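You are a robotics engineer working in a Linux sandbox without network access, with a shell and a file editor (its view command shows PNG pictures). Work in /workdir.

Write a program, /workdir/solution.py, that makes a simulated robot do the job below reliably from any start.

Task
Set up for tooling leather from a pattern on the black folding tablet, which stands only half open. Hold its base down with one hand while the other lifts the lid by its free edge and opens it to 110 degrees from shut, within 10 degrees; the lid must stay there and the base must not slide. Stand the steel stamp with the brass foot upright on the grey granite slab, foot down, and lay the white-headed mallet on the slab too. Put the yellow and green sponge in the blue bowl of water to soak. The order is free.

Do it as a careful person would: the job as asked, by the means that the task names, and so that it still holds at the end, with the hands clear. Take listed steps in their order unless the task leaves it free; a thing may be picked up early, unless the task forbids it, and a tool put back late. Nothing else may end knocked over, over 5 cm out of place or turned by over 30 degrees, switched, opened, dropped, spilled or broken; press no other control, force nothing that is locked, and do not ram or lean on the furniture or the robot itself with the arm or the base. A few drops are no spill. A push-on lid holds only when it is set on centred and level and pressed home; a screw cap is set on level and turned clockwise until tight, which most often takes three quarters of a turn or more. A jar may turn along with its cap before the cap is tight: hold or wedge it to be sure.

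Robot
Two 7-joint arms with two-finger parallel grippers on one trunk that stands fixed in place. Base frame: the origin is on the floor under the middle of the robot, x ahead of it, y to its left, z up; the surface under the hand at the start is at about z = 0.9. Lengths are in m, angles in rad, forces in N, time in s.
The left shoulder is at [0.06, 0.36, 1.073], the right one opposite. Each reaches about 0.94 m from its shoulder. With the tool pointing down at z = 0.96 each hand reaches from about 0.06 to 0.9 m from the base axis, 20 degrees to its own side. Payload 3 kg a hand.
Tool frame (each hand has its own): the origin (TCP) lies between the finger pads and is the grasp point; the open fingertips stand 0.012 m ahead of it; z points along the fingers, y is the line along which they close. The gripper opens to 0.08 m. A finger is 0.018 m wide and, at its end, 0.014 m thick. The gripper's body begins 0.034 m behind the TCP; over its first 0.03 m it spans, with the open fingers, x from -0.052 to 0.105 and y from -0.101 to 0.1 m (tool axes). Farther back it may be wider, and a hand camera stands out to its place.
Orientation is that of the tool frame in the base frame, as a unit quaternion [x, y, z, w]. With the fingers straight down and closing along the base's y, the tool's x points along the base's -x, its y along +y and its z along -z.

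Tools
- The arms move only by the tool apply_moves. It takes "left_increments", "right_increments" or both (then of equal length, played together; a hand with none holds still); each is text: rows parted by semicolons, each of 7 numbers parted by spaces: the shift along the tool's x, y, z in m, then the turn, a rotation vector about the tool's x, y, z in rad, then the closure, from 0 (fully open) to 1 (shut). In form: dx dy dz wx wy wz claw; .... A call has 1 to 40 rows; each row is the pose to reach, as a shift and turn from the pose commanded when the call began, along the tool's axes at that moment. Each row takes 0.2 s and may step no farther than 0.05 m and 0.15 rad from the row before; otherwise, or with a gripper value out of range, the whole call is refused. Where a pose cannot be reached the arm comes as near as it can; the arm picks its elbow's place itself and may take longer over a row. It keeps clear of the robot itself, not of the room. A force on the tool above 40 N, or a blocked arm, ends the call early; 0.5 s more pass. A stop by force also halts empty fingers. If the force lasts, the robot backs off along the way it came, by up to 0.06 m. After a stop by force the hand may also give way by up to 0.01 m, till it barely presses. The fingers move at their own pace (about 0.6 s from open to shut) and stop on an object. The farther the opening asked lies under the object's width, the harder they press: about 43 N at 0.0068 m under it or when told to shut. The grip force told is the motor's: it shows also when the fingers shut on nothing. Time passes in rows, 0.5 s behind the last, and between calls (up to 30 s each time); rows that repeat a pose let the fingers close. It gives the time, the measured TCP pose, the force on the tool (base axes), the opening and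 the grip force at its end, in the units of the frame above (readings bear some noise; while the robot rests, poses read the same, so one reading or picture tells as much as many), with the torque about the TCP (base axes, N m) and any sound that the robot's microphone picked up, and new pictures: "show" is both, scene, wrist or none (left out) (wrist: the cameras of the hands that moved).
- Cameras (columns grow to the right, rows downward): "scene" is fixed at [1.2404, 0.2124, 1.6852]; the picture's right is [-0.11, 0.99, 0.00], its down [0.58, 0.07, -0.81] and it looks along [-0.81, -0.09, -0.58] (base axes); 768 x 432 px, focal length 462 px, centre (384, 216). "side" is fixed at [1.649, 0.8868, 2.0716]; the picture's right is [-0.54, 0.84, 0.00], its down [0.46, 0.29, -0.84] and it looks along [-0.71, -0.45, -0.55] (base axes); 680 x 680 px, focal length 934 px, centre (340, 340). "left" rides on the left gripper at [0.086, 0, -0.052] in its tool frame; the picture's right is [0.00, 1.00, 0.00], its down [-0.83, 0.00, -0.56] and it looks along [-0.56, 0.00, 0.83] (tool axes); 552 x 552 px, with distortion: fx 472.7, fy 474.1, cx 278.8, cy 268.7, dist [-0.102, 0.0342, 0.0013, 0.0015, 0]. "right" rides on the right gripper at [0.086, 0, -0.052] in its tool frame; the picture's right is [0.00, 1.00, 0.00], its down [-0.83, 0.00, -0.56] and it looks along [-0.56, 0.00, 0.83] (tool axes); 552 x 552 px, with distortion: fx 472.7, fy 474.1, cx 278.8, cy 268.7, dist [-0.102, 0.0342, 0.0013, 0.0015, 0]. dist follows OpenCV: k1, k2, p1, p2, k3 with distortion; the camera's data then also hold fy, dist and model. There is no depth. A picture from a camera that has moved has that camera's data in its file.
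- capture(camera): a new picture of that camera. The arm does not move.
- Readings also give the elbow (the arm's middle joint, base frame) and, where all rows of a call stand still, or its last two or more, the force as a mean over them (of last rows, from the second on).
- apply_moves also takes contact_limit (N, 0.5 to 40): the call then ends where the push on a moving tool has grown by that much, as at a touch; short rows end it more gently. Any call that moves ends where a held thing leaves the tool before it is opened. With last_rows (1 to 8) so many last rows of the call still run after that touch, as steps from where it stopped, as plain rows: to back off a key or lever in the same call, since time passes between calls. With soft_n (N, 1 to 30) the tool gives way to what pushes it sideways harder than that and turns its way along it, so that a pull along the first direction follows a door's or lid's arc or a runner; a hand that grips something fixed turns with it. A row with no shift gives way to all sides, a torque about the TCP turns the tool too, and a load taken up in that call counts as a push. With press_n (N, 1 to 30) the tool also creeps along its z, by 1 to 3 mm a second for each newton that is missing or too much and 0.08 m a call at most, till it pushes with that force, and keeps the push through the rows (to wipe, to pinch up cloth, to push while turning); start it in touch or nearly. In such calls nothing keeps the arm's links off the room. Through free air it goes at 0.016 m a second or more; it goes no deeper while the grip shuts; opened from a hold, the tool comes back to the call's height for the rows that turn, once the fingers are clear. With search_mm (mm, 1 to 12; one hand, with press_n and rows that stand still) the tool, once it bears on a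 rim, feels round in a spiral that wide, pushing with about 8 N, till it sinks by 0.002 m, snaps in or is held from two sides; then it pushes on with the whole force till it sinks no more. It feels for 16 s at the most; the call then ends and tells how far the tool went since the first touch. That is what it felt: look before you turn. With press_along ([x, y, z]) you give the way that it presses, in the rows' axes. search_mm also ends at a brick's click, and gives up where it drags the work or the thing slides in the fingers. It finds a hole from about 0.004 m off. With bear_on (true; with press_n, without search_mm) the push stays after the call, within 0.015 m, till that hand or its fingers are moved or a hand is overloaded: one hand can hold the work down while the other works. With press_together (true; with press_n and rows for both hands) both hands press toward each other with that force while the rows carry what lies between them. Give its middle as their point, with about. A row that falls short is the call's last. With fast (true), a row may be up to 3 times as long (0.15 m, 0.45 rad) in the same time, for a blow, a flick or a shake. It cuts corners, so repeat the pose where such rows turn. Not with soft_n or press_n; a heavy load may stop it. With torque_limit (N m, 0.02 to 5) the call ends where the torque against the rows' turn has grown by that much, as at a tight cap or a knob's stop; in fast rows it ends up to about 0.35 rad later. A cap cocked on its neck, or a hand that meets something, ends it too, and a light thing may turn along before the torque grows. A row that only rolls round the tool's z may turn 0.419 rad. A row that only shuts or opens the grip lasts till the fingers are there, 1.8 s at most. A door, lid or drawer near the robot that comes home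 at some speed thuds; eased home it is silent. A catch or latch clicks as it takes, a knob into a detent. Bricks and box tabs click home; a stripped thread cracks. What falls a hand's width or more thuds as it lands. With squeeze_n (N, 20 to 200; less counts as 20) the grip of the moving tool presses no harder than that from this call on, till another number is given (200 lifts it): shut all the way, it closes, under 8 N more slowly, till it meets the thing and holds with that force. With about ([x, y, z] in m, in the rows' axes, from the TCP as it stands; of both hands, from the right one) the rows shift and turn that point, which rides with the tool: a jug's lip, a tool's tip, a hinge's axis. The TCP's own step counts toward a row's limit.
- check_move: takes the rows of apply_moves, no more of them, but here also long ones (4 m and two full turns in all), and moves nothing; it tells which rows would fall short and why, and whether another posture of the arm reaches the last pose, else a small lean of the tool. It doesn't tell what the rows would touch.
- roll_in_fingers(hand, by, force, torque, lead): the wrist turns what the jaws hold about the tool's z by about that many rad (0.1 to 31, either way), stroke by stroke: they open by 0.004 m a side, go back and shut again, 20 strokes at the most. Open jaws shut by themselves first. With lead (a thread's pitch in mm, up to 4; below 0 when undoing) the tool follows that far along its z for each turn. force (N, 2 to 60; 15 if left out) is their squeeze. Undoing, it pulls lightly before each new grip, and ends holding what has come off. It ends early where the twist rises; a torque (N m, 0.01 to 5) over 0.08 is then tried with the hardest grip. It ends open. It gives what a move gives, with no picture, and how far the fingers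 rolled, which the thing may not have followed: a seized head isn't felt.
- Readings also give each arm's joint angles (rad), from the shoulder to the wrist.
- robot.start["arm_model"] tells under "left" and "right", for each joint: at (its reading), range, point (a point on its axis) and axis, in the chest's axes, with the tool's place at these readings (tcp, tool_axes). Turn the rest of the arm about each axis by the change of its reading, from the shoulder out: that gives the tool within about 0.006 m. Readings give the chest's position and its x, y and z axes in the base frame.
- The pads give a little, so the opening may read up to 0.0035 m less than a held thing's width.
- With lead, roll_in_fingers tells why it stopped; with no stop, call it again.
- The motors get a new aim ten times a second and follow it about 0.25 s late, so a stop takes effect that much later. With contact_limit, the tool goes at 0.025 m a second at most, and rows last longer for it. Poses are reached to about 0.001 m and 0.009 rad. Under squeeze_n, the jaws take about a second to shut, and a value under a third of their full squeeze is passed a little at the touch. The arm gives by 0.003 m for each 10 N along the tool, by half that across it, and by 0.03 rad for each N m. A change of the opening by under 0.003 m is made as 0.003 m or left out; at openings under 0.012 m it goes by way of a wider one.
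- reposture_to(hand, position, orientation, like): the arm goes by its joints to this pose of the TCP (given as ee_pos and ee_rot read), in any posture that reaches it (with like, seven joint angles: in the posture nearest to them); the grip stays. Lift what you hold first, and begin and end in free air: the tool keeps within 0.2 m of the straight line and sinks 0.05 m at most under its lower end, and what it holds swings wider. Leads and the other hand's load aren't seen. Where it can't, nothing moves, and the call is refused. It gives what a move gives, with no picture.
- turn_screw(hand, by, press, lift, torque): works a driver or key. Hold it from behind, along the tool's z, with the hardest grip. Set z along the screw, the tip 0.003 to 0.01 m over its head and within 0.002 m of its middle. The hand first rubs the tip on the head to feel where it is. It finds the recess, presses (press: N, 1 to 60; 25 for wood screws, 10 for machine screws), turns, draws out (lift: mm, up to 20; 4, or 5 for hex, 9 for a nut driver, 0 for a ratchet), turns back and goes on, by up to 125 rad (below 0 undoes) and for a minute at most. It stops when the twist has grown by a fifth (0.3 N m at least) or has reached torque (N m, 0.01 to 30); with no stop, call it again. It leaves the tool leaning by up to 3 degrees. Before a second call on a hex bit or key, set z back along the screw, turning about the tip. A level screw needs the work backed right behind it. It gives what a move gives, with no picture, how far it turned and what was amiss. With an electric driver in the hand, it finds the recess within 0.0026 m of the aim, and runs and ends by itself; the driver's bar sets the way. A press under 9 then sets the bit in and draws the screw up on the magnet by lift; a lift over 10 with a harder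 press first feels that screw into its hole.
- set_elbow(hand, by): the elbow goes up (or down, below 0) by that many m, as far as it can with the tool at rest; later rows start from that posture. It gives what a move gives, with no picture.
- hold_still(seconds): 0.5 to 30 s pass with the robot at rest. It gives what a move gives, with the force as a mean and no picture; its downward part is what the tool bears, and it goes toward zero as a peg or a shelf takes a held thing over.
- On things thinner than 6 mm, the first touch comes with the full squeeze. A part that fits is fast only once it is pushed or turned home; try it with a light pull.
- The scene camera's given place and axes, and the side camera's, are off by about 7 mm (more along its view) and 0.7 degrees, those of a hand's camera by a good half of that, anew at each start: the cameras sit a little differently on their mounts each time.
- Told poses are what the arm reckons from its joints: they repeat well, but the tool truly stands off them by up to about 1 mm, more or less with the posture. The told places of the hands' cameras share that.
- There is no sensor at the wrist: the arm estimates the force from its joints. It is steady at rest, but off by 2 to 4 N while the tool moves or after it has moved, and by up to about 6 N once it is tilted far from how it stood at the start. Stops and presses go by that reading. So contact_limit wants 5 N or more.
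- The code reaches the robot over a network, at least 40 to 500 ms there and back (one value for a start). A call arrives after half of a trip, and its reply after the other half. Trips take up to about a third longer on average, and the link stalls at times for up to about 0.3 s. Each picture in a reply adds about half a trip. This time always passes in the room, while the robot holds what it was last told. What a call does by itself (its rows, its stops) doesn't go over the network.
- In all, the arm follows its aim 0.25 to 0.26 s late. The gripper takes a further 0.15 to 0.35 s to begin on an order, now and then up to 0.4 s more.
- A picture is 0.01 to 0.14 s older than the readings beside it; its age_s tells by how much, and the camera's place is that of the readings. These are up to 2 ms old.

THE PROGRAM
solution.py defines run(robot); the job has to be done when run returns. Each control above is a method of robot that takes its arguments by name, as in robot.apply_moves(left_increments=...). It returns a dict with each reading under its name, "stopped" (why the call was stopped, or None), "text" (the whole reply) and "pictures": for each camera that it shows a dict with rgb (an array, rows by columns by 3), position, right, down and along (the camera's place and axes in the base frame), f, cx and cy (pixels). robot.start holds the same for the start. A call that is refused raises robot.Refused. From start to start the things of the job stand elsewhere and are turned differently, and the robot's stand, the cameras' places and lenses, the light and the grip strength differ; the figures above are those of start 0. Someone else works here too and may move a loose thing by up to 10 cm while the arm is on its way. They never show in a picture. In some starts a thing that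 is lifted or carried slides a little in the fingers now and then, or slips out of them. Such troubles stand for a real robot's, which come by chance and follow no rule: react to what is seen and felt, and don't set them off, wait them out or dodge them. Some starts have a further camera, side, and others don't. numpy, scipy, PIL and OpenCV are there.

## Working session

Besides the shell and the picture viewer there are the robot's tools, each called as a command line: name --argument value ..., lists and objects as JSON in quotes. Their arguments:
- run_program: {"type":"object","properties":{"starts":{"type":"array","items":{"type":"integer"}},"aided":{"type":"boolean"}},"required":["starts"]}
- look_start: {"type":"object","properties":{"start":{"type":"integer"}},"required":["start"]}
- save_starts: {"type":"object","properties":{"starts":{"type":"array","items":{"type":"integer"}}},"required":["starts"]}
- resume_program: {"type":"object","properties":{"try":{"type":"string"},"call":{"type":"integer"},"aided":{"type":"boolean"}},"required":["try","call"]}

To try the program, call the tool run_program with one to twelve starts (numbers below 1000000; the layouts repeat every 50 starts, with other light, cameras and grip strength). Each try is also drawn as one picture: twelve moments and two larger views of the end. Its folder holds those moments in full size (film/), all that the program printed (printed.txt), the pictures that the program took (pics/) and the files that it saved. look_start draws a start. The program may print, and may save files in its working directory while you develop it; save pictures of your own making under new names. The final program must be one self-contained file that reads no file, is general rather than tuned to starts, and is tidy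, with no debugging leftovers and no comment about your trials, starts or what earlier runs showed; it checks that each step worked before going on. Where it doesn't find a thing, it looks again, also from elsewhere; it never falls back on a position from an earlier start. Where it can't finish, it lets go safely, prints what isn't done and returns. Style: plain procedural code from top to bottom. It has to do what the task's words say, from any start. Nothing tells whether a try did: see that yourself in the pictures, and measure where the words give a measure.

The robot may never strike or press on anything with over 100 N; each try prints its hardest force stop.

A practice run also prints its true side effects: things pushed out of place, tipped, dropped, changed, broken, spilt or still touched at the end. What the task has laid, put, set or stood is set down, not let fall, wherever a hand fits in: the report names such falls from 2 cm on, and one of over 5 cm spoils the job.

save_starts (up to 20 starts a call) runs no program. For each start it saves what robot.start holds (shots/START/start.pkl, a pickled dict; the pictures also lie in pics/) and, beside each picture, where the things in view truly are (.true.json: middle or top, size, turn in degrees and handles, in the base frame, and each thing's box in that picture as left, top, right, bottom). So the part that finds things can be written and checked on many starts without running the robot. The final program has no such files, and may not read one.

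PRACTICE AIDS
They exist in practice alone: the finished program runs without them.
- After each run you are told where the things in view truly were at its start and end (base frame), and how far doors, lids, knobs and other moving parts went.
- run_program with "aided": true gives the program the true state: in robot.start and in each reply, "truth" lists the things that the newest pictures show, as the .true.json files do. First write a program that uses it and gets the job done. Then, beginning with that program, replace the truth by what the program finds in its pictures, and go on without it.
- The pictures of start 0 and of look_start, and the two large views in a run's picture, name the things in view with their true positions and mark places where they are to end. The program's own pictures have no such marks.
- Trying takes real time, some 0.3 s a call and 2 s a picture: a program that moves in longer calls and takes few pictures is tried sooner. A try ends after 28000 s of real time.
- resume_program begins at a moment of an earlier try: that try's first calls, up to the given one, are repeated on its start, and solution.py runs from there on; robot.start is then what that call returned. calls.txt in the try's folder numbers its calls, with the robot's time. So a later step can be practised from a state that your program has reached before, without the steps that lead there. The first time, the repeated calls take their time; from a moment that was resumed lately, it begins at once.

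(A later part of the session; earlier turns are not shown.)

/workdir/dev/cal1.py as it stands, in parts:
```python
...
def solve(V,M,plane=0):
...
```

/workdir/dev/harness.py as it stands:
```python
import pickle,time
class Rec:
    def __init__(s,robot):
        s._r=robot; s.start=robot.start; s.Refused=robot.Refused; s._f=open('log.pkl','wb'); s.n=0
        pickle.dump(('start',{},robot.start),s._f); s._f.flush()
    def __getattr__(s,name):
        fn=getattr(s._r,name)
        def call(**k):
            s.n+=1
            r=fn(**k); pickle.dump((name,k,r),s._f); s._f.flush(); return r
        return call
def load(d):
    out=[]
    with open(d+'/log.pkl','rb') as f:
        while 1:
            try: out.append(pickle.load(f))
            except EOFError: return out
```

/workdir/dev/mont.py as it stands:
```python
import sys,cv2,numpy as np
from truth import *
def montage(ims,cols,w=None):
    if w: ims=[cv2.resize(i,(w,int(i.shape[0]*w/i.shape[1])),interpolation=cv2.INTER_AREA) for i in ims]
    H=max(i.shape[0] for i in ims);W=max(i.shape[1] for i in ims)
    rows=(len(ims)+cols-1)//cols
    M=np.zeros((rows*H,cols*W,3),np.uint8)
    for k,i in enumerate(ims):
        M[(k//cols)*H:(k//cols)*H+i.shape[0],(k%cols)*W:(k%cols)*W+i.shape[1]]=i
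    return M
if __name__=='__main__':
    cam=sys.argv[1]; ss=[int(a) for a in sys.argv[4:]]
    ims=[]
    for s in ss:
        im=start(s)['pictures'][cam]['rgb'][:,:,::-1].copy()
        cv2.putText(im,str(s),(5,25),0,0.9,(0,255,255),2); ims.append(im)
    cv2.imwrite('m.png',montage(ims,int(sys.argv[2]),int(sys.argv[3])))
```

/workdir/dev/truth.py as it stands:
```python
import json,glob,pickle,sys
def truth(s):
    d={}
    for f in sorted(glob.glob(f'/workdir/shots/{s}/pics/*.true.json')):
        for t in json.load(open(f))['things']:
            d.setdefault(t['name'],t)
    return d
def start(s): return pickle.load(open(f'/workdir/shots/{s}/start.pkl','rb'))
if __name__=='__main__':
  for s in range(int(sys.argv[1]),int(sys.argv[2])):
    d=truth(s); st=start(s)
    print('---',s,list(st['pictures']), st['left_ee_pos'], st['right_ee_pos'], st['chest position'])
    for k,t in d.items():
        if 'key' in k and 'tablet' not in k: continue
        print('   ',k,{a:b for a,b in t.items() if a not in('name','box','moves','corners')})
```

View /workdir/dev/m.png

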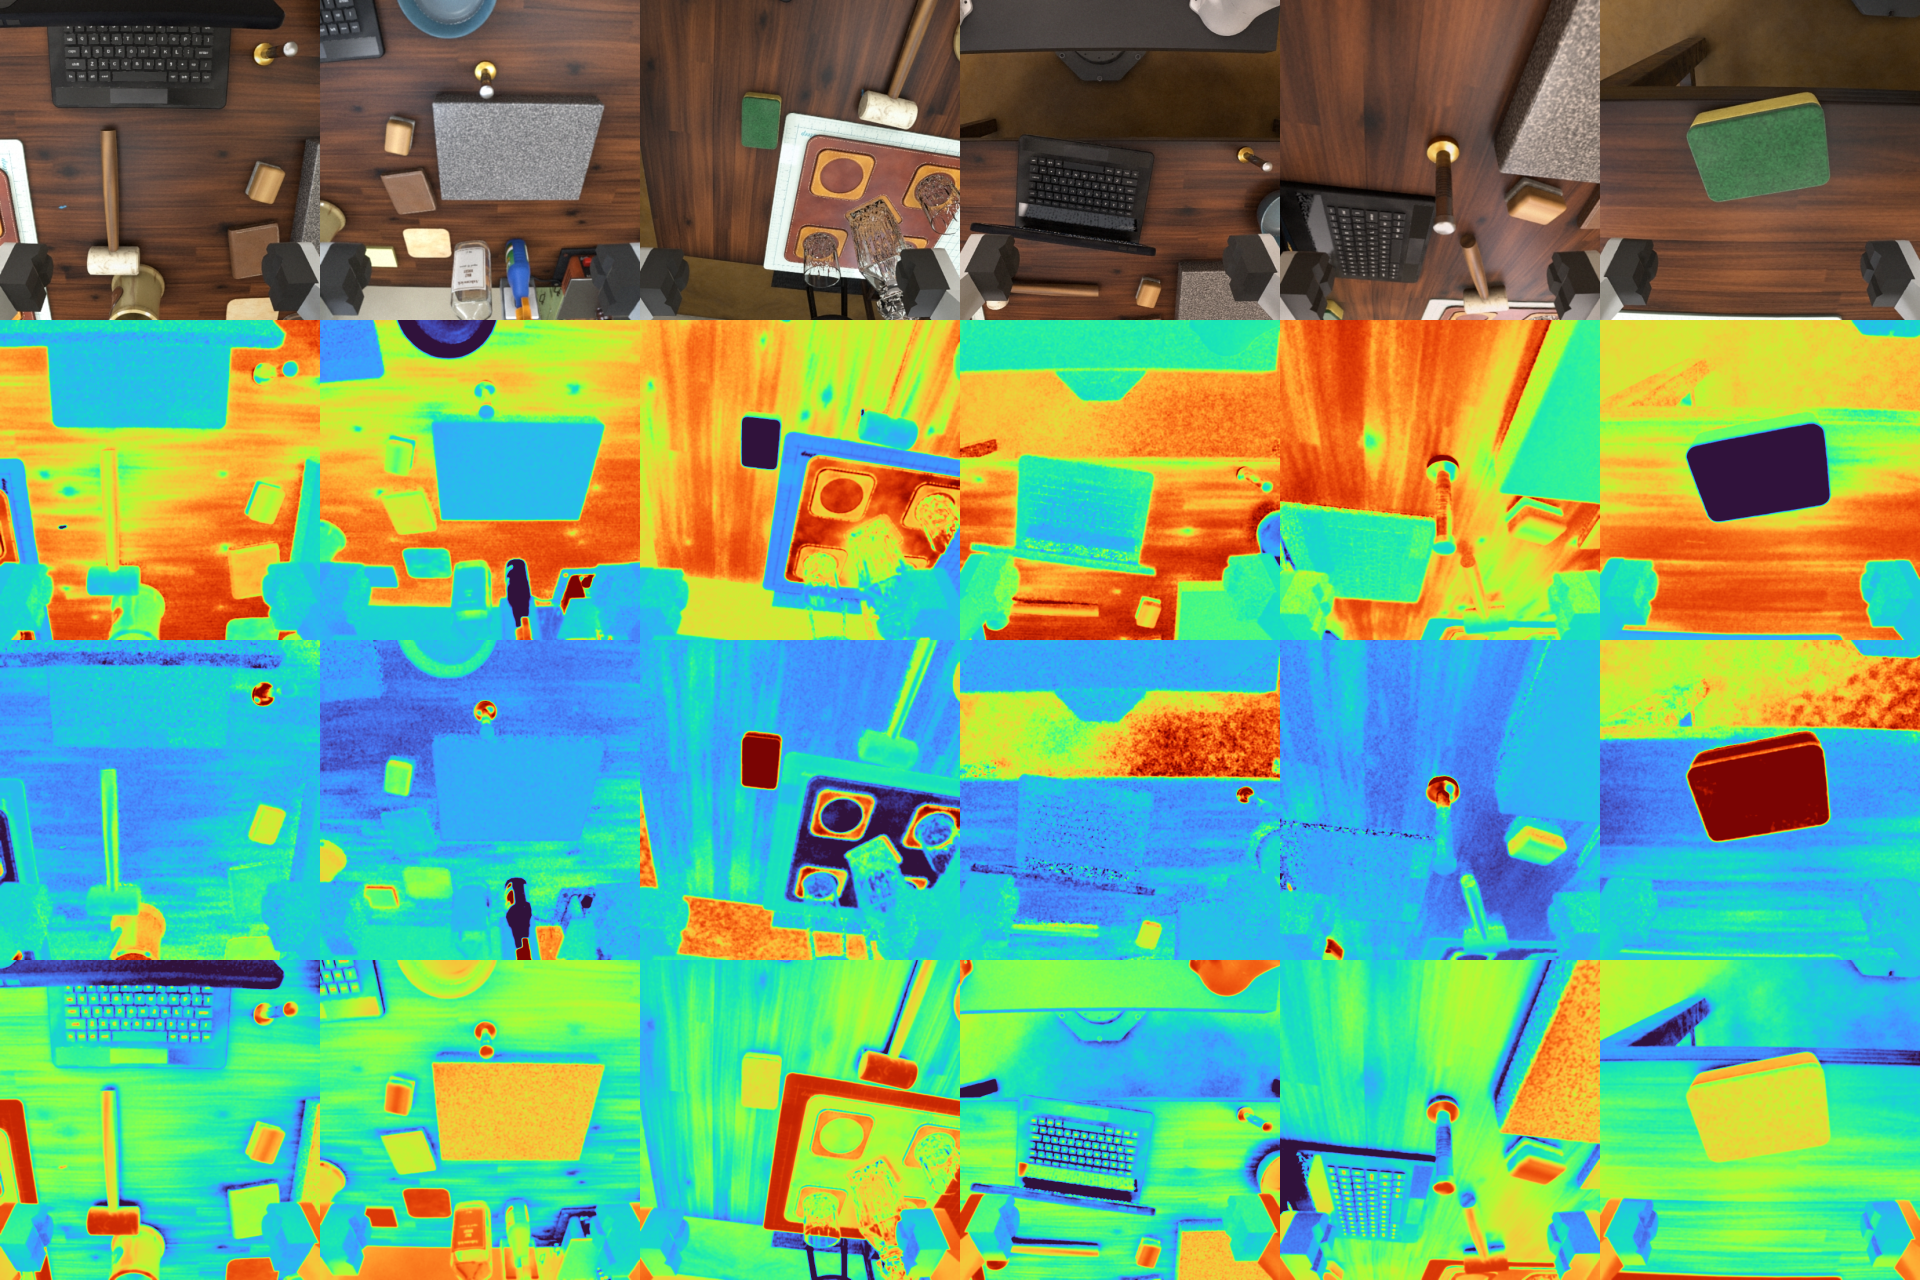

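```bash
cd /workdir/dev
cat > src/10_shapes.py <<'EOF'
"""Set up for tooling leather: stamp and mallet onto the slab, sponge into the bowl, tablet open.

The hand cameras survey the table and are calibrated on their own pictures.  Simple solids are
fitted to the outlines of the things; whatever else stands there becomes a map of clutter.
Every arm motion is tried on a model of the arm against these before it is made.
"""
import cv2
import numpy as np
from scipy import ndimage
from scipy.optimize import least_squares
from scipy.spatial.transform import Rotation

HANDS = ("left", "right")
TABLE_Z = 0.9
X, Y, Z = np.eye(3)


# ---------------------------------------------------------------- geometry

def frame(position=(0, 0, 0), turn=(0, 0, 0)):
    """A 4 x 4 pose from a position and a rotation vector."""
    pose = np.eye(4)
    pose[:3, :3] = Rotation.from_rotvec(turn).as_matrix()
    pose[:3, 3] = position
    return pose


def place(pose, points):
    """Points given in the frame of a pose (or of several poses), in the outer frame."""
    return points @ np.swapaxes(pose[..., :3, :3], -1, -2) + pose[..., None, :3, 3]


def heading(pose):
    return np.arctan2(pose[1, 0], pose[0, 0])


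def ramp(value, zero, one):
    return np.clip((value - zero) / (one - zero), 0, 1)


# ---------------------------------------------------------------- the things

def part(centre, half, corner, colour, turn=(0, 0, 0), taper=1.0):
    """A prism with rounded corners along its z; taper scales its lower end."""
    angles = np.radians(np.linspace(0, 90, 6) + np.arange(4)[:, None] * 90).ravel()
    signs = np.repeat([[1, 1], [-1, 1], [-1, -1], [1, -1]], 6, axis=0)
    rim = signs * (np.array(half[:2]) - corner) + corner * np.c_[np.cos(angles), np.sin(angles)]
    points = np.r_[np.c_[rim, np.full(24, half[2])], np.c_[rim * taper, np.full(24, -half[2])]]
    return {"pose": frame(centre, turn), "half": np.array(half), "corner": corner,
            "colour": colour, "points": points}


def rod(centre, radius, length, colour, turn=(0, 0, 0), taper=1.0):
    return part(centre, (radius, radius, length / 2), radius, colour, turn, taper)


HINGE = np.array([-0.099, 0.0, 0.021])      # in the tablet's frame, whose x points to its front
LID_LENGTH = 0.229
SLAB_HALF = np.array([0.13, 0.095, 0.02])
SPONGE_HALF = np.array([0.0465, 0.0315, 0.016])
STAMP_HEIGHT = 0.099

PARTS = {
    "tablet": [part((0, 0, 0.006), (0.109, 0.139, 0.006), 0.012, "black"),
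               part((LID_LENGTH / 2, 0, 0), (LID_LENGTH / 2, 0.134, 0.005), 0.018, "black")],
    "slab": [part((0, 0, 0.02), SLAB_HALF, 0.002, "grey")],
    "bowl": [rod((0, 0, 0.0285), 0.0655, 0.057, "blue", taper=0.66)],
    "sponge": [part((0, 0, 0), SPONGE_HALF, 0.009, "sponge")],
    "mallet": [rod((0, 0, 0), 0.025, 0.09, "white", X * np.pi / 2),
               rod((0.085, 0, 0), 0.013, 0.12, "handle", Y * np.pi / 2, taper=0.7),
               rod((0.1925, 0, 0), 0.013, 0.095, "handle", Y * np.pi / 2)],
    "stamp": [rod((0, 0, 0.007), 0.017, 0.014, "brass"),
              rod((0, 0, 0.054), 0.0075, 0.08, None),
              rod((0, 0, 0.0965), 0.009, 0.005, "white")],
}

# The ways in which each thing can rest on a level top, the usual one first.
RESTS = {
    "tablet": [frame()],
    "slab": [frame()],
    "bowl": [frame()],
    "sponge": [frame(Z * SPONGE_HALF[2]), frame(Z * SPONGE_HALF[1], X * np.pi / 2)],
    "mallet": [frame(Z * 0.025, Y * 0.053)],
    "stamp": [frame(), frame(Z * 0.017, Y * (np.pi / 2 + 0.095))],
}


def lid_frame(angle):
    """The lid in the tablet's frame: x runs from the hinge to the free edge."""
    return frame(HINGE, -Y * angle)


def solids(thing):
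    """Each part of a thing with its pose in the base frame."""
    poses = [thing["pose"]] * len(PARTS[thing["name"]])
    if thing["name"] == "tablet":
        poses[1] = thing["pose"] @ lid_frame(thing["lid"])
    return [(pose @ piece["pose"], piece) for pose, piece in zip(poses, PARTS[thing["name"]])]


def distance_to(thing, points):
    """Signed distance from points to the surface of a thing."""
    nearest = np.inf
    for pose, piece in solids(thing):
        out = np.abs((points - pose[:3, 3]) @ pose[:3, :3]) - piece["half"]
        u, v, w = out[..., 0] + piece["corner"], out[..., 1] + piece["corner"], out[..., 2]
        side = np.hypot(np.maximum(u, 0), np.maximum(v, 0)) + np.minimum(np.maximum(u, v), 0) - piece["corner"]
        nearest = np.minimum(nearest, np.hypot(np.maximum(side, 0), np.maximum(w, 0))
                             + np.minimum(np.maximum(side, w), 0))
    return nearest


EOF
cat > src/20_vision.py <<'EOF'
# ---------------------------------------------------------------- pictures

MAP_CORNER = np.array([0.1, -0.9])
MAP_SIZE = np.array([1.0, 1.75])


def map_points(cell, z):
    """A level grid of points over the work area."""
    xs, ys = (MAP_CORNER[k] + np.arange(int(MAP_SIZE[k] / cell)) * cell for k in (0, 1))
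    return np.stack(np.broadcast_arrays(xs[:, None], ys[None, :], z), axis=-1)


def project(view, points):
    """Pixels (column, row) of points; those behind the camera fall far outside the picture."""
    local = (points - view["pose"][:3, 3]) @ view["pose"][:3, :3]
    depth = np.maximum(local[..., 2], 1e-3)
    x, y = local[..., 0] / depth, local[..., 1] / depth
    k1, k2, p1, p2, k3 = view["dist"]
    r2 = np.minimum(x * x + y * y, 1.5)
    gain = 1 + r2 * (k1 + r2 * (k2 + r2 * k3))
    return np.stack([x * gain + 2 * p1 * x * y + p2 * (r2 + 2 * x * x),
                     y * gain + p1 * (r2 + 2 * y * y) + 2 * p2 * x * y], axis=-1) * view["focal"] + view["centre"]


def sample(image, pixels):
    """Values of an image at a two-dimensional array of pixels; zero outside the picture."""
    return cv2.remap(image, np.clip(pixels, -9, 9999).astype(np.float32), None, cv2.INTER_LINEAR)


def fill_hull(mask, pixels, value):
    cv2.fillConvexPoly(mask, cv2.convexHull(np.clip(pixels, -5000, 5000).round().astype(np.int32)), value)


def told_view(reading, hand):
    """A hand camera's picture with its place as the robot tells it."""
    picture = reading["pictures"][hand]
    axes = np.stack([picture["right"], picture["down"], picture["along"]], axis=1)
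    smooth = np.log(cv2.GaussianBlur(picture["rgb"].astype(np.float32), (0, 0), 1.0) + 6)
    red, blue = smooth[..., 0] - smooth[..., 1], smooth[..., 2] - smooth[..., 1]
    return {"hand": hand, "pose": frame(picture["position"], Rotation.from_matrix(axes).as_rotvec()),
            "focal": np.array([picture["f"], picture.get("fy", picture["f"])]),
            "centre": np.array([picture["cx"], picture["cy"]]),
            "dist": picture.get("dist", np.zeros(5)), "rgb": picture["rgb"],
            "tones": np.stack([red, -blue - 0.7 * red, smooth[..., 1]], axis=-1),
            "tool": tool_pose(reading, hand), "opening": reading[hand + "_gripper_width"]}


def tool_pose(reading, hand):
    return frame(reading[hand + "_ee_pos"], Rotation.from_quat(reading[hand + "_ee_rot"]).as_rotvec())


def past_fingers(view, margin):
    """1 where the camera sees past its own fingers."""
    mask = np.ones(view["rgb"].shape[:2], np.float32)
    for side in (-1, 1):
        corners = np.array([[x, side * (view["opening"] / 2 + y), z] for x in (-0.011, 0.011)
                            for y, z in ((-0.001, 0.013), (0.016, 0.013), (-0.001, -0.035), (0.032, -0.035))])
        fill_hull(mask, project(view, place(view["tool"], corners)), 0)
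    return cv2.erode(mask, np.ones((margin, margin)))


def wood_tones(view):
    """Redness, yellowness and brightness of the pixels that look like the table's wood."""
    tones = view["tones"][::4, ::4].reshape(-1, 3)
    return tones[(tones[:, 0] > 0.18) & (np.abs(tones[:, 1]) < 0.15)]


def finish_view(view, camera):
    """The view with its camera's calibration applied and its pixels sorted by colour."""
    view = dict(view, pose=view["pose"] @ camera["offset"])
    red, yellow, light = np.moveaxis(view["tones"] - camera["wood"], -1, 0)
    wood = wood_tones(view)
    if len(wood) > 2000:
        light = view["tones"][..., 2] - np.median(wood[:, 2])
    plain = ramp(red, -0.12, -0.22) * ramp(red, -0.52, -0.42) * ramp(yellow, 0.25, 0.15)
    view["valid"] = past_fingers(view, 11)
    view["colours"] = {
        "wood": ramp(red, -0.22, -0.16) * ramp(yellow, 0.14, 0.08) * ramp(light, 0.7, 0.5),
        "black": plain * ramp(light, 0.5, 0.1),
        "grey": plain * ramp(light, -0.7, -0.1),
        "white": ramp(light, 0.6, 0.95) * ramp(red, -0.1, -0.18) * ramp(yellow, 0.35, 0.25),
        "blue": ramp(red, -0.33, -0.47) * ramp(yellow, 0.45, 0.3),
        "sponge": ramp(yellow, 0.3, 0.5) * ramp(red, -0.04, -0.14),
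        "brass": ramp(yellow, 0.12, 0.3) * ramp(red, -0.5, -0.4),
        "handle": ramp(yellow + 0.15 * light, 0.06, 0.2) * ramp(red, -0.22, -0.14),
    }
    view["colours"] = {name: image.astype(np.float32) for name, image in view["colours"].items()}
    return view


# ---------------------------------------------------------------- calibration

def table_features(view):
    """Features of the picture laid flat on the table: places, rays in the camera, descriptors."""
    cell = 0.0012
    pixels = project(view, map_points(cell, TABLE_Z))
    light = np.ascontiguousarray(view["tones"][..., 2])
    detail = np.clip(128 + 250 * (light - cv2.GaussianBlur(light, (0, 0), 12)), 0, 255).astype(np.uint8)
    flat = sample(detail, pixels)
    mask = cv2.erode((sample(past_fingers(view, 81), pixels) > 0.99).astype(np.uint8), np.ones((15, 15)))
    sift = cv2.SIFT_create(1500, contrastThreshold=0.02)
    upright = {k.pt: cv2.KeyPoint(*k.pt, k.size, 0, k.response, k.octave) for k in sift.detect(flat, mask)}
    keys, descriptors = sift.compute(flat, list(upright.values()))
    if len(keys) < 2:
        return None
    places = np.array([[*(MAP_CORNER + (np.array(k.pt[::-1]) - 0.25) * cell), TABLE_Z] for k in keys])
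    return places, (places - view["pose"][:3, 3]) @ view["pose"][:3, :3], descriptors


def calibrate(views):
    """Each camera's offset on its mount (such that rays to one feature meet) and its colour of wood."""
    features = [table_features(view) for view in views]
    pairs, rays = [], []
    for i, one in enumerate(features):
        for j, other in enumerate(features[:i]):
            if one is None or other is None:
                continue
            good = [a for a, b in cv2.BFMatcher().knnMatch(one[2], other[2], 2) if a.distance < 0.7 * b.distance
                    and np.linalg.norm(one[0][a.queryIdx] - other[0][a.trainIdx]) < 0.06]
            for match in good[::len(good) // 80 + 1]:
                pairs.append((i, j))
                rays.append((one[1][match.queryIdx], other[1][match.trainIdx]))
    if len(pairs) < 150:
        return None
    pairs, rays = np.array(pairs), np.array(rays)
    told = np.array([view["pose"] for view in views])
    which = [HANDS.index(view["hand"]) for view in views]

    def misses(values):
        poses = (told @ np.array([frame(*v) for v in values.reshape(2, 2, 3)])[which])[pairs]
        ways = np.einsum("nkij,nkj->nki", poses[..., :3, :3], rays)
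        across = np.cross(ways[:, 0], ways[:, 1])
        gaps = np.sum((poses[:, 1, :3, 3] - poses[:, 0, :3, 3]) * across, axis=1) / np.linalg.norm(across, axis=1)
        return np.r_[gaps, 0.07 * values]

    values = np.zeros(12)
    for scale in (0.003, 0.0007):
        values = least_squares(misses, values, loss="cauchy", f_scale=scale, x_scale=0.01).x
    if np.median(np.abs(misses(values))) > 0.0012:
        return None
    return {hand: {"offset": frame(*offset),
                   "wood": np.median(np.concatenate([wood_tones(v) for v in views if v["hand"] == hand]), axis=0)}
            for hand, offset in zip(HANDS, values.reshape(2, 2, 3))}


# ---------------------------------------------------------------- finding things

def outline(view, thing):
    """Spots on the outline of a thing in a view: per part, places on the part, pixels and normals."""
    pieces = solids(thing)
    corners = [project(view, place(pose, piece["points"])) for pose, piece in pieces]
    if max(np.abs(pixels).max() for pixels in corners) > 5000:
        return []
    orders = [cv2.convexHull(pixels.astype(np.float32), returnPoints=False).ravel() for pixels in corners]
    hulls = [pixels[order].astype(np.float32) for pixels, order in zip(corners, orders)]
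    found = []
    for k, (pose, piece) in enumerate(pieces):
        if piece["colour"] is None or len(orders[k]) < 3:
            continue
        ring = np.r_[orders[k], orders[k][0]]
        edges = np.diff(corners[k][ring], axis=0)
        run = np.r_[0, np.cumsum(np.linalg.norm(edges, axis=1))]
        count = int(np.clip(run[-1] / 5, 24, 100))
        along = (np.arange(count) + 0.5) * run[-1] / count
        spots = np.stack([np.interp(along, run, piece["points"][ring, axis]) for axis in range(3)], axis=1)
        normals = edges[np.searchsorted(run, along) - 1] @ [[0, -1], [1, 0]]
        normals /= np.linalg.norm(normals, axis=1)[:, None]
        pixels = project(view, place(pose, spots))
        free = np.array([all(cv2.pointPolygonTest(hull, (float(u), float(v)), False) < 0
                             for other, hull in enumerate(hulls) if other != k) for u, v in pixels + 2 * normals])
        if free.any():
            found.append((k, spots[free], pixels[free], normals[free]))
    return found


def edge_profiles(view, colour, pixels, normals, reach):
    """How sharply the colour ends at each step of -reach..reach along the normals, and where that is seen."""
    line = pixels[:, None] + np.arange(-reach - 4, reach + 5)[:, None] * normals[:, None]
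    profile = sample(view["colours"][colour], line)
    kernel = np.array([1, 2, 2, 2, 0, -2, -2, -2, -1]) / 7
    ends = ndimage.correlate1d(profile, kernel, axis=1)[:, 4:-4]
    seen = ndimage.minimum_filter1d(sample(view["valid"], line), 9, axis=1)[:, 4:-4] > 0.99
    return ends * seen, seen


def moved(thing, freedom, values):
    """The thing after a small motion.  A freedom is a frame and the amounts it may move and the lid turn."""
    axes, _ = freedom
    result = dict(thing, pose=axes @ frame(values[:3], values[3:6]) @ np.linalg.inv(axes) @ thing["pose"])
    if "lid" in thing:
        result["lid"] = thing["lid"] + values[6]
    return result


def on_a_top(thing):
    """The freedom of a thing that rests on something level."""
    return frame(thing["pose"][:3, 3]), np.array([0.05, 0.05, 0, 0, 0, 0.5, 0.5])


def refine(views, thing, freedom, reaches=(0.012, 0.008, 0.005, 0.003, 0.003)):
    """Fit the outline of a thing to the colour edges in the views, and score the fit."""
    start, values = thing, np.zeros(7)
    free = np.flatnonzero(freedom[1])
    for reach_m in reaches:
        nudged = [solids(moved(start, freedom, values + 1e-4 * np.eye(7)[k])) for k in free]
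        slopes, offsets, weights = [], [], []
        for view in views:
            scale = view["focal"][0] / np.linalg.norm(thing["pose"][:3, 3] - view["pose"][:3, 3])
            reach = int(reach_m * scale) + 2
            for k, spots, pixels, normals in outline(view, thing):
                ends, _ = edge_profiles(view, PARTS[thing["name"]][k]["colour"], pixels, normals, reach)
                steps = np.arange(-reach, reach + 1)
                best = np.argmax(ends * (1 - 0.4 * (steps / reach) ** 2), axis=1)
                strength = ends[np.arange(len(best)), best]
                peak = np.maximum(ends - 0.6 * strength[:, None], 0) * (np.abs(steps - steps[best, None]) < 4)
                offset = peak @ steps / (peak.sum(axis=1) + 1e-9) / scale
                offsets.append(offset)
                weights.append(ramp(strength, 0.2, 0.6) / (1 + (2.5 * offset / reach_m) ** 2))
                slopes.append(np.stack([np.sum((project(view, place(pieces[k][0], spots)) - pixels) * normals, axis=1)
                                        for pieces in nudged], axis=1) / scale / 1e-4)
        if not slopes:
            break
        slope, offset, weight = np.concatenate(slopes), np.concatenate(offsets), np.concatenate(weights)
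        prior = (0.003 / freedom[1][free]) ** 2
        values[free] += np.linalg.solve(slope.T @ (slope * weight[:, None]) + np.diag(prior),
                                        slope.T @ (weight * offset) - prior * values[free])
        thing = moved(start, freedom, values)
    return dict(thing, score=fit_score(views, thing))


def fit_score(views, thing):
    """From 0 to 1: the share of the outline, part by part, that lies on edges of the right colour."""
    tally = {}
    for view in views:
        for k, _, pixels, normals in outline(view, thing):
            ends, seen = edge_profiles(view, PARTS[thing["name"]][k]["colour"], pixels, normals, 2)
            tally[k] = tally.get(k, 0) + np.array([ramp(ends.max(axis=1), 0.1, 0.6).mean(), seen[:, 2].mean()])
    colours = [piece["colour"] for piece in PARTS[thing["name"]] if piece["colour"]]
    return sum(hit / max(seen, 0.5) for hit, seen in tally.values()) / len(colours)


def colour_map(views, colour, grid):
    """The share of the views in which each point of a grid shows a colour."""
    total, count = 0, 0.3
    for view in views:
        pixels = project(view, grid)
        valid = sample(view["valid"], pixels)
        total = total + valid * sample(cv2.blur(view["colours"][colour], (3, 3)), pixels)
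        count = count + valid
    return total / count


def guesses(views, name, rest, floor, near, count):
    """The poses of a thing at rest at which the views show its colours best within its footprint."""
    cell = 0.004
    upright = {"name": name, "pose": frame(Z * floor) @ rest, "lid": np.pi / 3}
    pieces = [(pose, piece) for pose, piece in solids(upright) if piece["colour"]][:1 if name == "tablet" else None]
    prints = [place(pose, piece["points"]) for pose, piece in pieces]
    maps = [colour_map(views, piece["colour"], map_points(cell, 0.7 * points[:, 2].max() + 0.3 * points[:, 2].min()))
            for points, (_, piece) in zip(prints, pieces)]
    half = int(max(np.linalg.norm(points[:, :2], axis=1).max() for points in prints) / cell) + 5
    is_round = name in ("bowl", "stamp") and rest[2, 2] > 0.9
    turns = [0.0] if is_round else np.radians(np.arange(0, 180 if name in ("slab", "sponge") else 360, 6))
    scores = np.zeros((len(turns), *maps[0].shape), np.float32)
    for score, turn in zip(scores, turns):
        for points, colours in zip(prints, maps):
            inside = np.zeros((2 * half + 1, 2 * half + 1), np.float32)
            fill_hull(inside, place(frame(turn=Z * turn), points)[:, 1::-1] / cell + half, 1)
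            around = cv2.dilate(inside, np.ones((7, 7))) - inside
            score += cv2.filter2D(colours, -1, inside / inside.sum() - around / around.sum(),
                                  borderType=cv2.BORDER_CONSTANT)
    grid = map_points(cell, floor)
    if near is not None:
        scores[:, np.linalg.norm(grid[..., :2] - near[0][:2], axis=-1) > near[1]] = -9
    poses = []
    for _ in range(count):
        t, i, j = np.unravel_index(np.argmax(scores), scores.shape)
        poses.append(frame(grid[i, j], Z * turns[t]) @ rest)
        scores[np.cos(np.array(turns) - turns[t]) > 0.7, max(i - 6, 0):i + 7, max(j - 6, 0):j + 7] = -9
    return poses


def in_sight(view, point, margin):
    pixel = project(view, point)
    return np.all(pixel > -margin) and np.all(pixel < np.array(view["valid"].shape[::-1]) + margin)


def search(views, name, rests=(0,), floors=(TABLE_Z,), near=None, lids=(np.pi / 3,)):
    """The best fit of a thing anywhere in the views, or within near = (point, radius)."""
    best = {"name": name, "score": 0.0}
    for rest in rests:
        for floor in floors:
            for pose in guesses(views, name, RESTS[name][rest], floor, near, 4):
                seeing = [view for view in views if in_sight(view, pose[:3, 3], 60)]
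                for lid in lids:
                    thing = {"name": name, "pose": pose, **({"lid": lid} if name == "tablet" else {})}
                    thing = refine(seeing, thing, on_a_top(thing))
                    best = max(best, thing, key=lambda fit: fit["score"])
    return best


EOF
cat > lib.py <<'EOF'
import glob,sys
_src=''.join(open(f).read() for f in sorted(glob.glob('/workdir/dev/src/*.py')))
open('/workdir/dev/built.py','w').write(_src)
from built import *
from harness import load
from truth import truth,start
from mont import montage
import time,pickle,os
np.set_printoptions(precision=4,suppress=True,linewidth=170)
NM={'tablet':'keyboard tablet','slab':'granite tooling slab','bowl':'casing bowl','sponge':'casing sponge','mallet':'tooling mallet','stamp':'rosette stamp'}
SS=(0,2,3,4,10,15,17,24,27,28,33,43)
def true_thing(name,d):
    t=d[NM[name]]; c=np.array(t.get('centre') or t['top'])*[1,1,0]+[0,0,0.9]
    if name=='sponge':
        k=np.array(t['corners']); e=k[1]-k[0]; 
        if np.linalg.norm(e[:2])<0.075: e=k[2]-k[1]
        yaw=np.arctan2(e[1],e[0])
    else: yaw=np.radians(t['yaw'])
    if name=='tablet':
        l=d['tablet lid']; return {'name':name,'pose':frame(c,Z*(yaw+np.pi/2)),'lid':np.radians(l['now'])}
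    if name=='mallet': c=c+0.1073*np.array([np.cos(yaw),np.sin(yaw),0]); yaw+=np.pi
    return {'name':name,'pose':frame(c,Z*yaw)@RESTS[name][0]}
def err(th,tr):
    per={'slab':180,'sponge':180,'bowl':1e-6,'stamp':1e-6}.get(th['name'],360)
    d=(th['pose'][:3,3]-tr['pose'][:3,3])*1000; a=(np.degrees(heading(th['pose'])-heading(tr['pose']))+per/2)%per-per/2
    return '%s %.2f(%+.1f %+.1f'%(th['name'][:3],th['score'],d[0],d[1])+(' %+.1f'%a if per>1 else '')+(' L%.1f'%np.degrees(th['lid']) if 'lid' in th else '')+')'
def survey_views(d,n=7):
    L=load(d)[:n]; V=[told_view(r,h) for _,_,r in L for h in HANDS if h in r.get('pictures',{})]
    f=d+'/cams.pkl'
    if not os.path.exists(f): pickle.dump(calibrate(V),open(f,'wb'))
    cams=pickle.load(open(f,'rb'))
    return [finish_view(v,cams[v['hand']]) for v in V],cams
def draw(v,things,colour=None):
    im=v['rgb'][:,:,::-1].copy() if colour is None else cv2.cvtColor((v['colours'][colour]*255).astype(np.uint8),cv2.COLOR_GRAY2BGR)
    im[cv2.morphologyEx(v['valid'],cv2.MORPH_GRADIENT,np.ones((2,2)))>0]=(255,0,255)
    for t in things:
        if 'pose' in t:
            for k,s,p,n in outline(v,t):
                for q in p: cv2.circle(im,tuple(np.round(q*8).astype(int)),8,(0,255,0) if colour is None else (0,0,255),-1,cv2.LINE_AA,3)
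    return im
EOF
cat > t1.py <<'EOF'
from lib import *
for s in SS:
    V,cams=survey_views('../runs/005_start%d'%s); t=time.time(); d=truth(s)
    T={n:search(V,n) for n in PARTS}
    print(s,*[err(T[n],true_thing(n,d)) for n in T],round(time.time()-t))
    if s==28: cv2.imwrite('m.png',montage([draw(V[k],T.values()) for k in (3,4,5,7,8,11)],3))
EOF
python3 t1.py
```

```text
0 tab 0.97(-0.5 +1.9 +0.0 L59.5) sla 0.40(+29.4 +44.6 +89.7) bow 0.99(-0.1 +0.2) spo 1.01(+0.5 +3.1 -0.1) mal 0.82(-0.2 +2.3 -0.3) sta 0.95(-1.1 +1.2) 4
2 tab 0.97(-1.7 +0.8 +0.1 L60.0) sla 0.43(+26.5 +45.4 +89.8) bow 0.99(-0.9 +0.5) spo 0.97(-0.9 +0.2 -0.1) mal 0.89(-0.6 -0.5 +0.4) sta 0.99(-1.4 +0.7) 4
3 tab 0.90(-0.0 +0.2 -0.3 L59.6) sla 0.55(+27.0 -44.4 -89.8) bow 1.00(-2.4 +0.5) spo 1.00(-0.1 +0.7 +0.0) mal 0.82(-0.8 +0.3 -0.4) sta 0.99(-0.5 +0.2) 4
4 tab 0.89(-1.5 -0.7 +0.1 L59.7) sla 0.40(-29.7 -42.5 -89.6) bow 0.98(-0.8 +0.9) spo 0.87(-0.7 -0.4 -0.0) mal 0.82(+0.2 -0.4 -0.2) sta 0.88(-1.4 +0.9) 4
10 tab 0.94(-0.3 +0.2 +0.4 L59.2) sla 0.46(+29.5 +43.1 +89.7) bow 0.95(+0.8 -1.6) spo 1.00(+0.2 -0.1 +0.4) mal 0.82(+0.4 -1.1 -0.1) sta 0.99(-0.3 -0.8) 4
15 tab 0.95(-0.3 +0.6 -0.1 L59.7) sla 0.36(+30.7 +44.7 +89.8) bow 0.92(-0.6 +1.5) spo 1.01(+0.3 +0.9 +0.2) mal 0.80(+0.3 +0.7 +0.6) sta 0.90(+0.0 +0.4) 4
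17 tab 0.96(-0.3 -0.3 -0.2 L60.2) sla 0.41(-26.4 -42.9 -89.7) bow 1.00(+2.2 +0.9) spo 1.00(-0.3 +0.3 -0.4) mal 0.86(+2.1 -0.3 +0.3) sta 0.97(+0.2 +0.2) 4
24 tab 0.93(-0.6 -1.3 -0.1 L59.9) sla 0.38(+31.8 +44.5 +89.6) bow 1.00(+1.3 +0.9) spo 0.93(+0.4 -1.2 -0.2) mal 0.88(+2.2 -1.3 -0.2) sta 0.96(+0.9 -0.5) 3
27 tab 0.96(-0.5 +2.0 -0.1 L59.8) sla 0.49(+27.9 +43.5 +89.6) bow 0.99(+0.1 -0.4) spo 0.98(-1.0 +1.7 +0.2) mal 0.86(-0.2 +2.0 +0.3) sta 1.01(-1.0 +0.3) 4
28 tab 0.91(-1.1 +0.4 +0.3 L59.7) sla 0.41(+28.7 +44.7 +89.7) bow 0.91(-2.2 +0.9) spo 0.87(-1.1 +0.6 -0.4) mal 0.80(+0.3 -0.6 -0.1) sta 0.80(-1.2 +0.5) 4
33 tab 0.98(+0.4 +1.0 -0.2 L59.6) sla 0.49(+28.5 +44.0 +89.7) bow 0.99(+0.3 +0.7) spo 1.00(-0.1 +0.4 -0.2) mal 0.87(+1.1 +0.5 -0.0) sta 0.97(+0.2 -0.0) 4
43 tab 0.80(+0.4 +0.3 -0.1 L59.5) sla 0.45(-24.5 -44.0 -89.8) bow 1.00(+1.4 +0.0) spo 1.00(+1.2 +0.3 -0.0) mal 0.89(+1.9 +0.2 +0.3) sta 0.98(+1.2 +0.4) 3
```

View /workdir/dev/m.png

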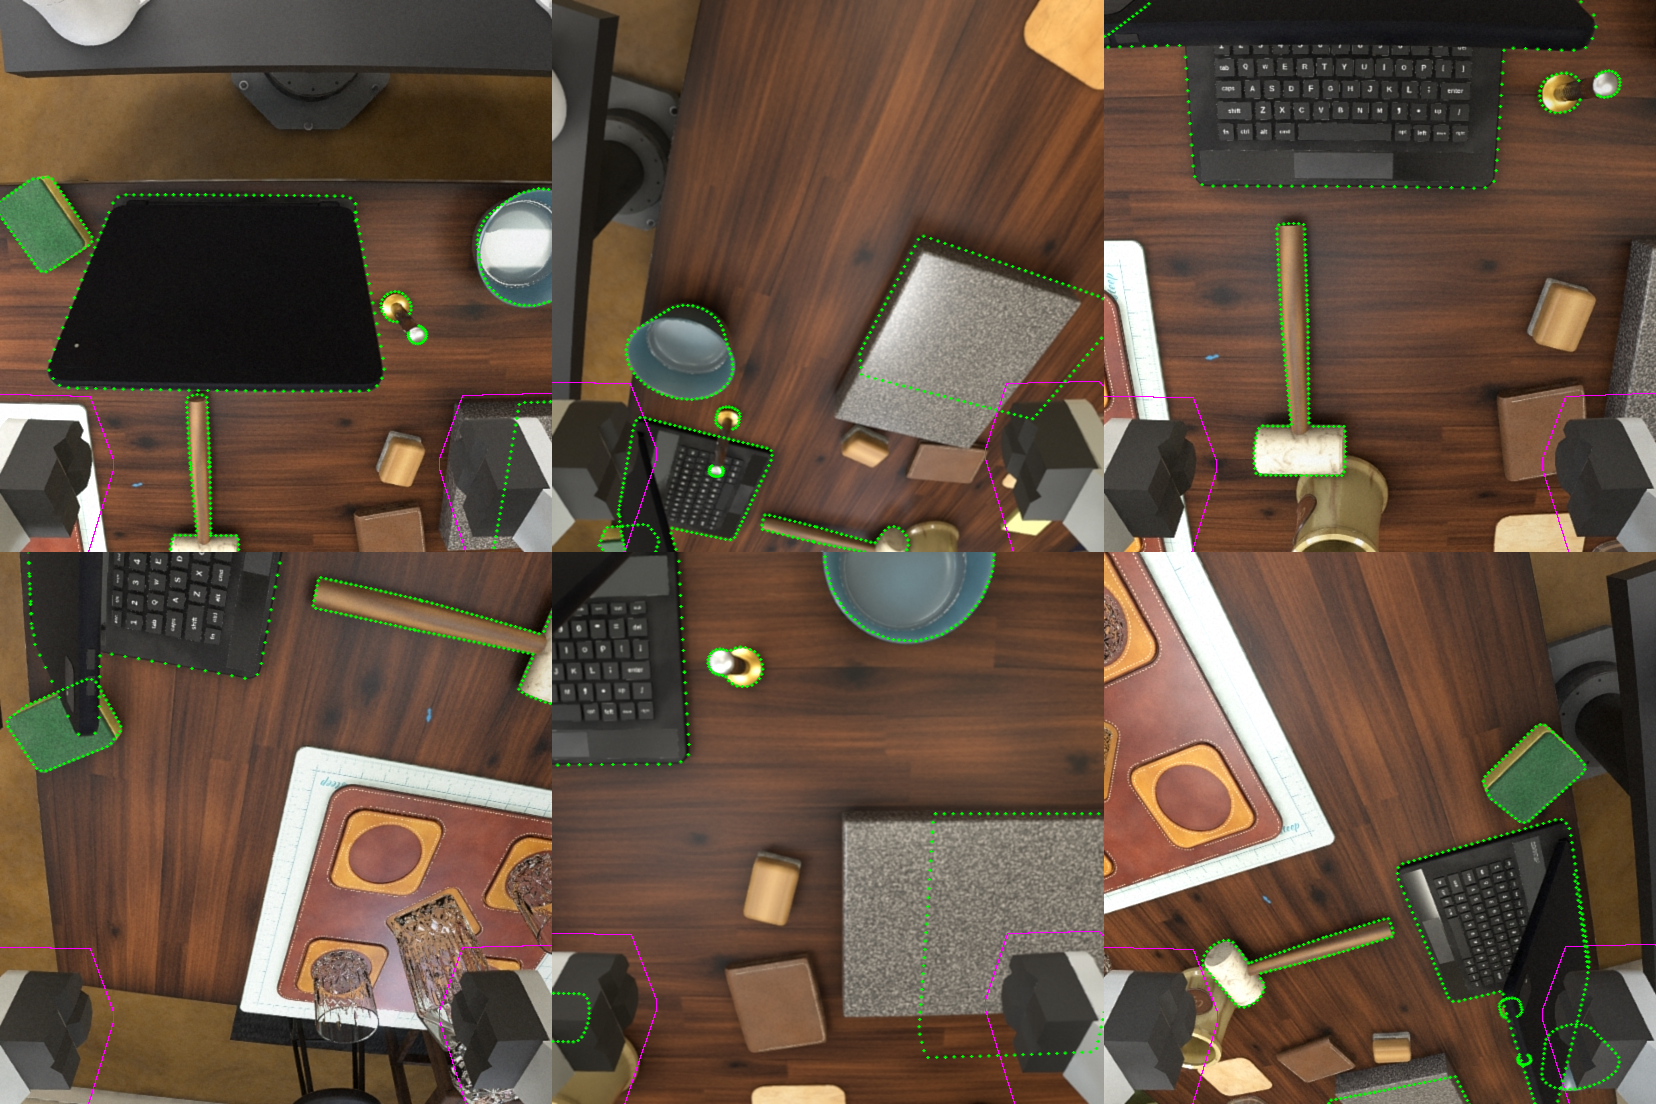

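```bash
cd /workdir/dev; sed -i 's/SLAB_HALF = np.array(\[0.13, 0.095, 0.02\])/SLAB_HALF = np.array([0.14, 0.1, 0.02])/' src/10_shapes.py
cat > src/30_clutter.py <<'EOF'
# ---------------------------------------------------------------- clutter

CLUTTER_CELL = 0.006
CLUTTER_LEVELS = 46


def flat_cells(views, clear):
    """The map's cells that look alike from everywhere, and so show the table or something flat on it."""
    grid = map_points(CLUTTER_CELL / 2, TABLE_Z + 0.004)
    looks = []
    for view, mask in zip(views, clear):
        pixels = project(view, grid)
        tones = sample(cv2.GaussianBlur(view["tones"], (0, 0), 1.5), pixels)
        looks.append(np.where(sample(mask, pixels)[..., None] > 0.99, tones, np.nan))
    alike, compared = 0, 0
    for i, one in enumerate(looks):
        for other in looks[:i]:
            gap = one - other
            both = np.isfinite(gap[..., 0])
            if both.any():
                gap = np.abs(np.nan_to_num(gap - np.median(gap[both], axis=0)))
                alike = alike + (both & (gap.max(axis=-1) < 0.22))
                compared = compared + both
    flat = ndimage.binary_closing(alike > 0.7 * compared, np.ones((3, 3)))
    return ndimage.binary_opening(flat, np.ones((9, 9)))


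def map_clutter(views, things):
    """Distances to whatever else stands on the table, and the cells that show bare wood.

    Space is carved away wherever a camera sees the table's top through it.
    """
    clear = []
    for view in views:
        mask = np.ones_like(view["valid"])
        for pose, piece in (solid for thing in things.values() for solid in solids(thing)):
            pixels = project(view, place(pose, piece["points"]))
            if np.abs(pixels).max() < 5000:
                fill_hull(mask, pixels, 0)
        clear.append(view["valid"] * cv2.erode(mask, np.ones((13, 13))))
    flat = flat_cells(views, clear).astype(np.float32)
    grid = map_points(CLUTTER_CELL, TABLE_Z)
    carved = np.zeros((*grid.shape[:2], CLUTTER_LEVELS), bool)
    blocked = np.zeros(carved.shape, int)
    wood_votes = 0
    for view, mask in zip(views, clear):
        wood = cv2.morphologyEx(cv2.blur(view["colours"]["wood"], (5, 5)), cv2.MORPH_OPEN, np.ones((11, 11)))
        eye = view["pose"][:3, 3]
        for level in range(CLUTTER_LEVELS):
            points = grid + Z * level * CLUTTER_CELL
            pixels = project(view, points)
            seen = sample(mask, pixels) > 0.99
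            ground = eye + (points - eye) * (eye[2] - TABLE_Z) / (eye[2] - points[..., 2:])
            on_flat = sample(flat, (ground[..., 1::-1] - MAP_CORNER[::-1]) * 2 / CLUTTER_CELL) > 0.5
            on_wood = sample(wood, pixels) > 0.5
            carved[..., level] |= seen & (on_flat | on_wood)
            blocked[..., level] += seen
            if level == 0:
                wood_votes = wood_votes + (seen & on_wood)
    height = np.cumprod(~carved & (blocked >= np.where(np.arange(CLUTTER_LEVELS), 1, 2)), axis=-1).sum(axis=-1)
    height = ndimage.grey_opening(height, (3, 3))
    filled = np.arange(CLUTTER_LEVELS) < height[..., None]
    filled[0, 0, 0] = True
    distance = (ndimage.distance_transform_edt(~filled) - ndimage.distance_transform_edt(filled)) * CLUTTER_CELL
    return {"distance": distance.astype(np.float32), "height": height * CLUTTER_CELL,
            "bare": (wood_votes > 0) & (height == 0)}


EOF
cat > t2.py <<'EOF'
from lib import *
import built
ims=[]
for s in SS:
    V,cams=survey_views('../runs/005_start%d'%s); t=time.time(); d=truth(s)
    T={n:search(V,n) for n in PARTS}
    C=map_clutter(V,T)
    pickle.dump((T,C),open('scene_%d.pkl'%s,'wb'))
    print(s,err(T['slab'],true_thing('slab',d)),round(time.time()-t))
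    im=cv2.applyColorMap((C['height']/0.276*255).astype(np.uint8),cv2.COLORMAP_TURBO); im[C['bare']]=(60,60,90)
    g=map_points(CLUTTER_CELL,0.91)
    for t in T.values(): im[distance_to(t,g)<0]=255
    ims.append(cv2.resize(im,None,fx=2,fy=2,interpolation=cv2.INTER_NEAREST))
cv2.imwrite('m.png',montage(ims,3))
EOF
python3 t2.py
```

```text
0 sla 0.85(-0.0 -0.2 -0.2) 10
2 sla 0.87(+0.5 +0.9 +0.0) 8
3 sla 0.88(-2.1 +0.4 +0.0) 9
4 sla 0.89(+1.2 +1.6 +0.3) 11
10 sla 0.84(+3.1 -1.3 +0.0) 11
15 sla 0.74(+4.7 +0.3 +0.2) 11
17 sla 0.81(+5.0 +0.4 -0.3) 9
24 sla 0.79(+5.6 -1.0 -0.1) 10
27 sla 0.91(-1.2 -0.7 -0.3) 11
28 sla 0.93(-0.4 +0.2 -0.2) 10
33 sla 0.91(-1.0 -0.8 -0.2) 8
43 sla 0.77(-1.2 +0.9 -0.1) 10
```

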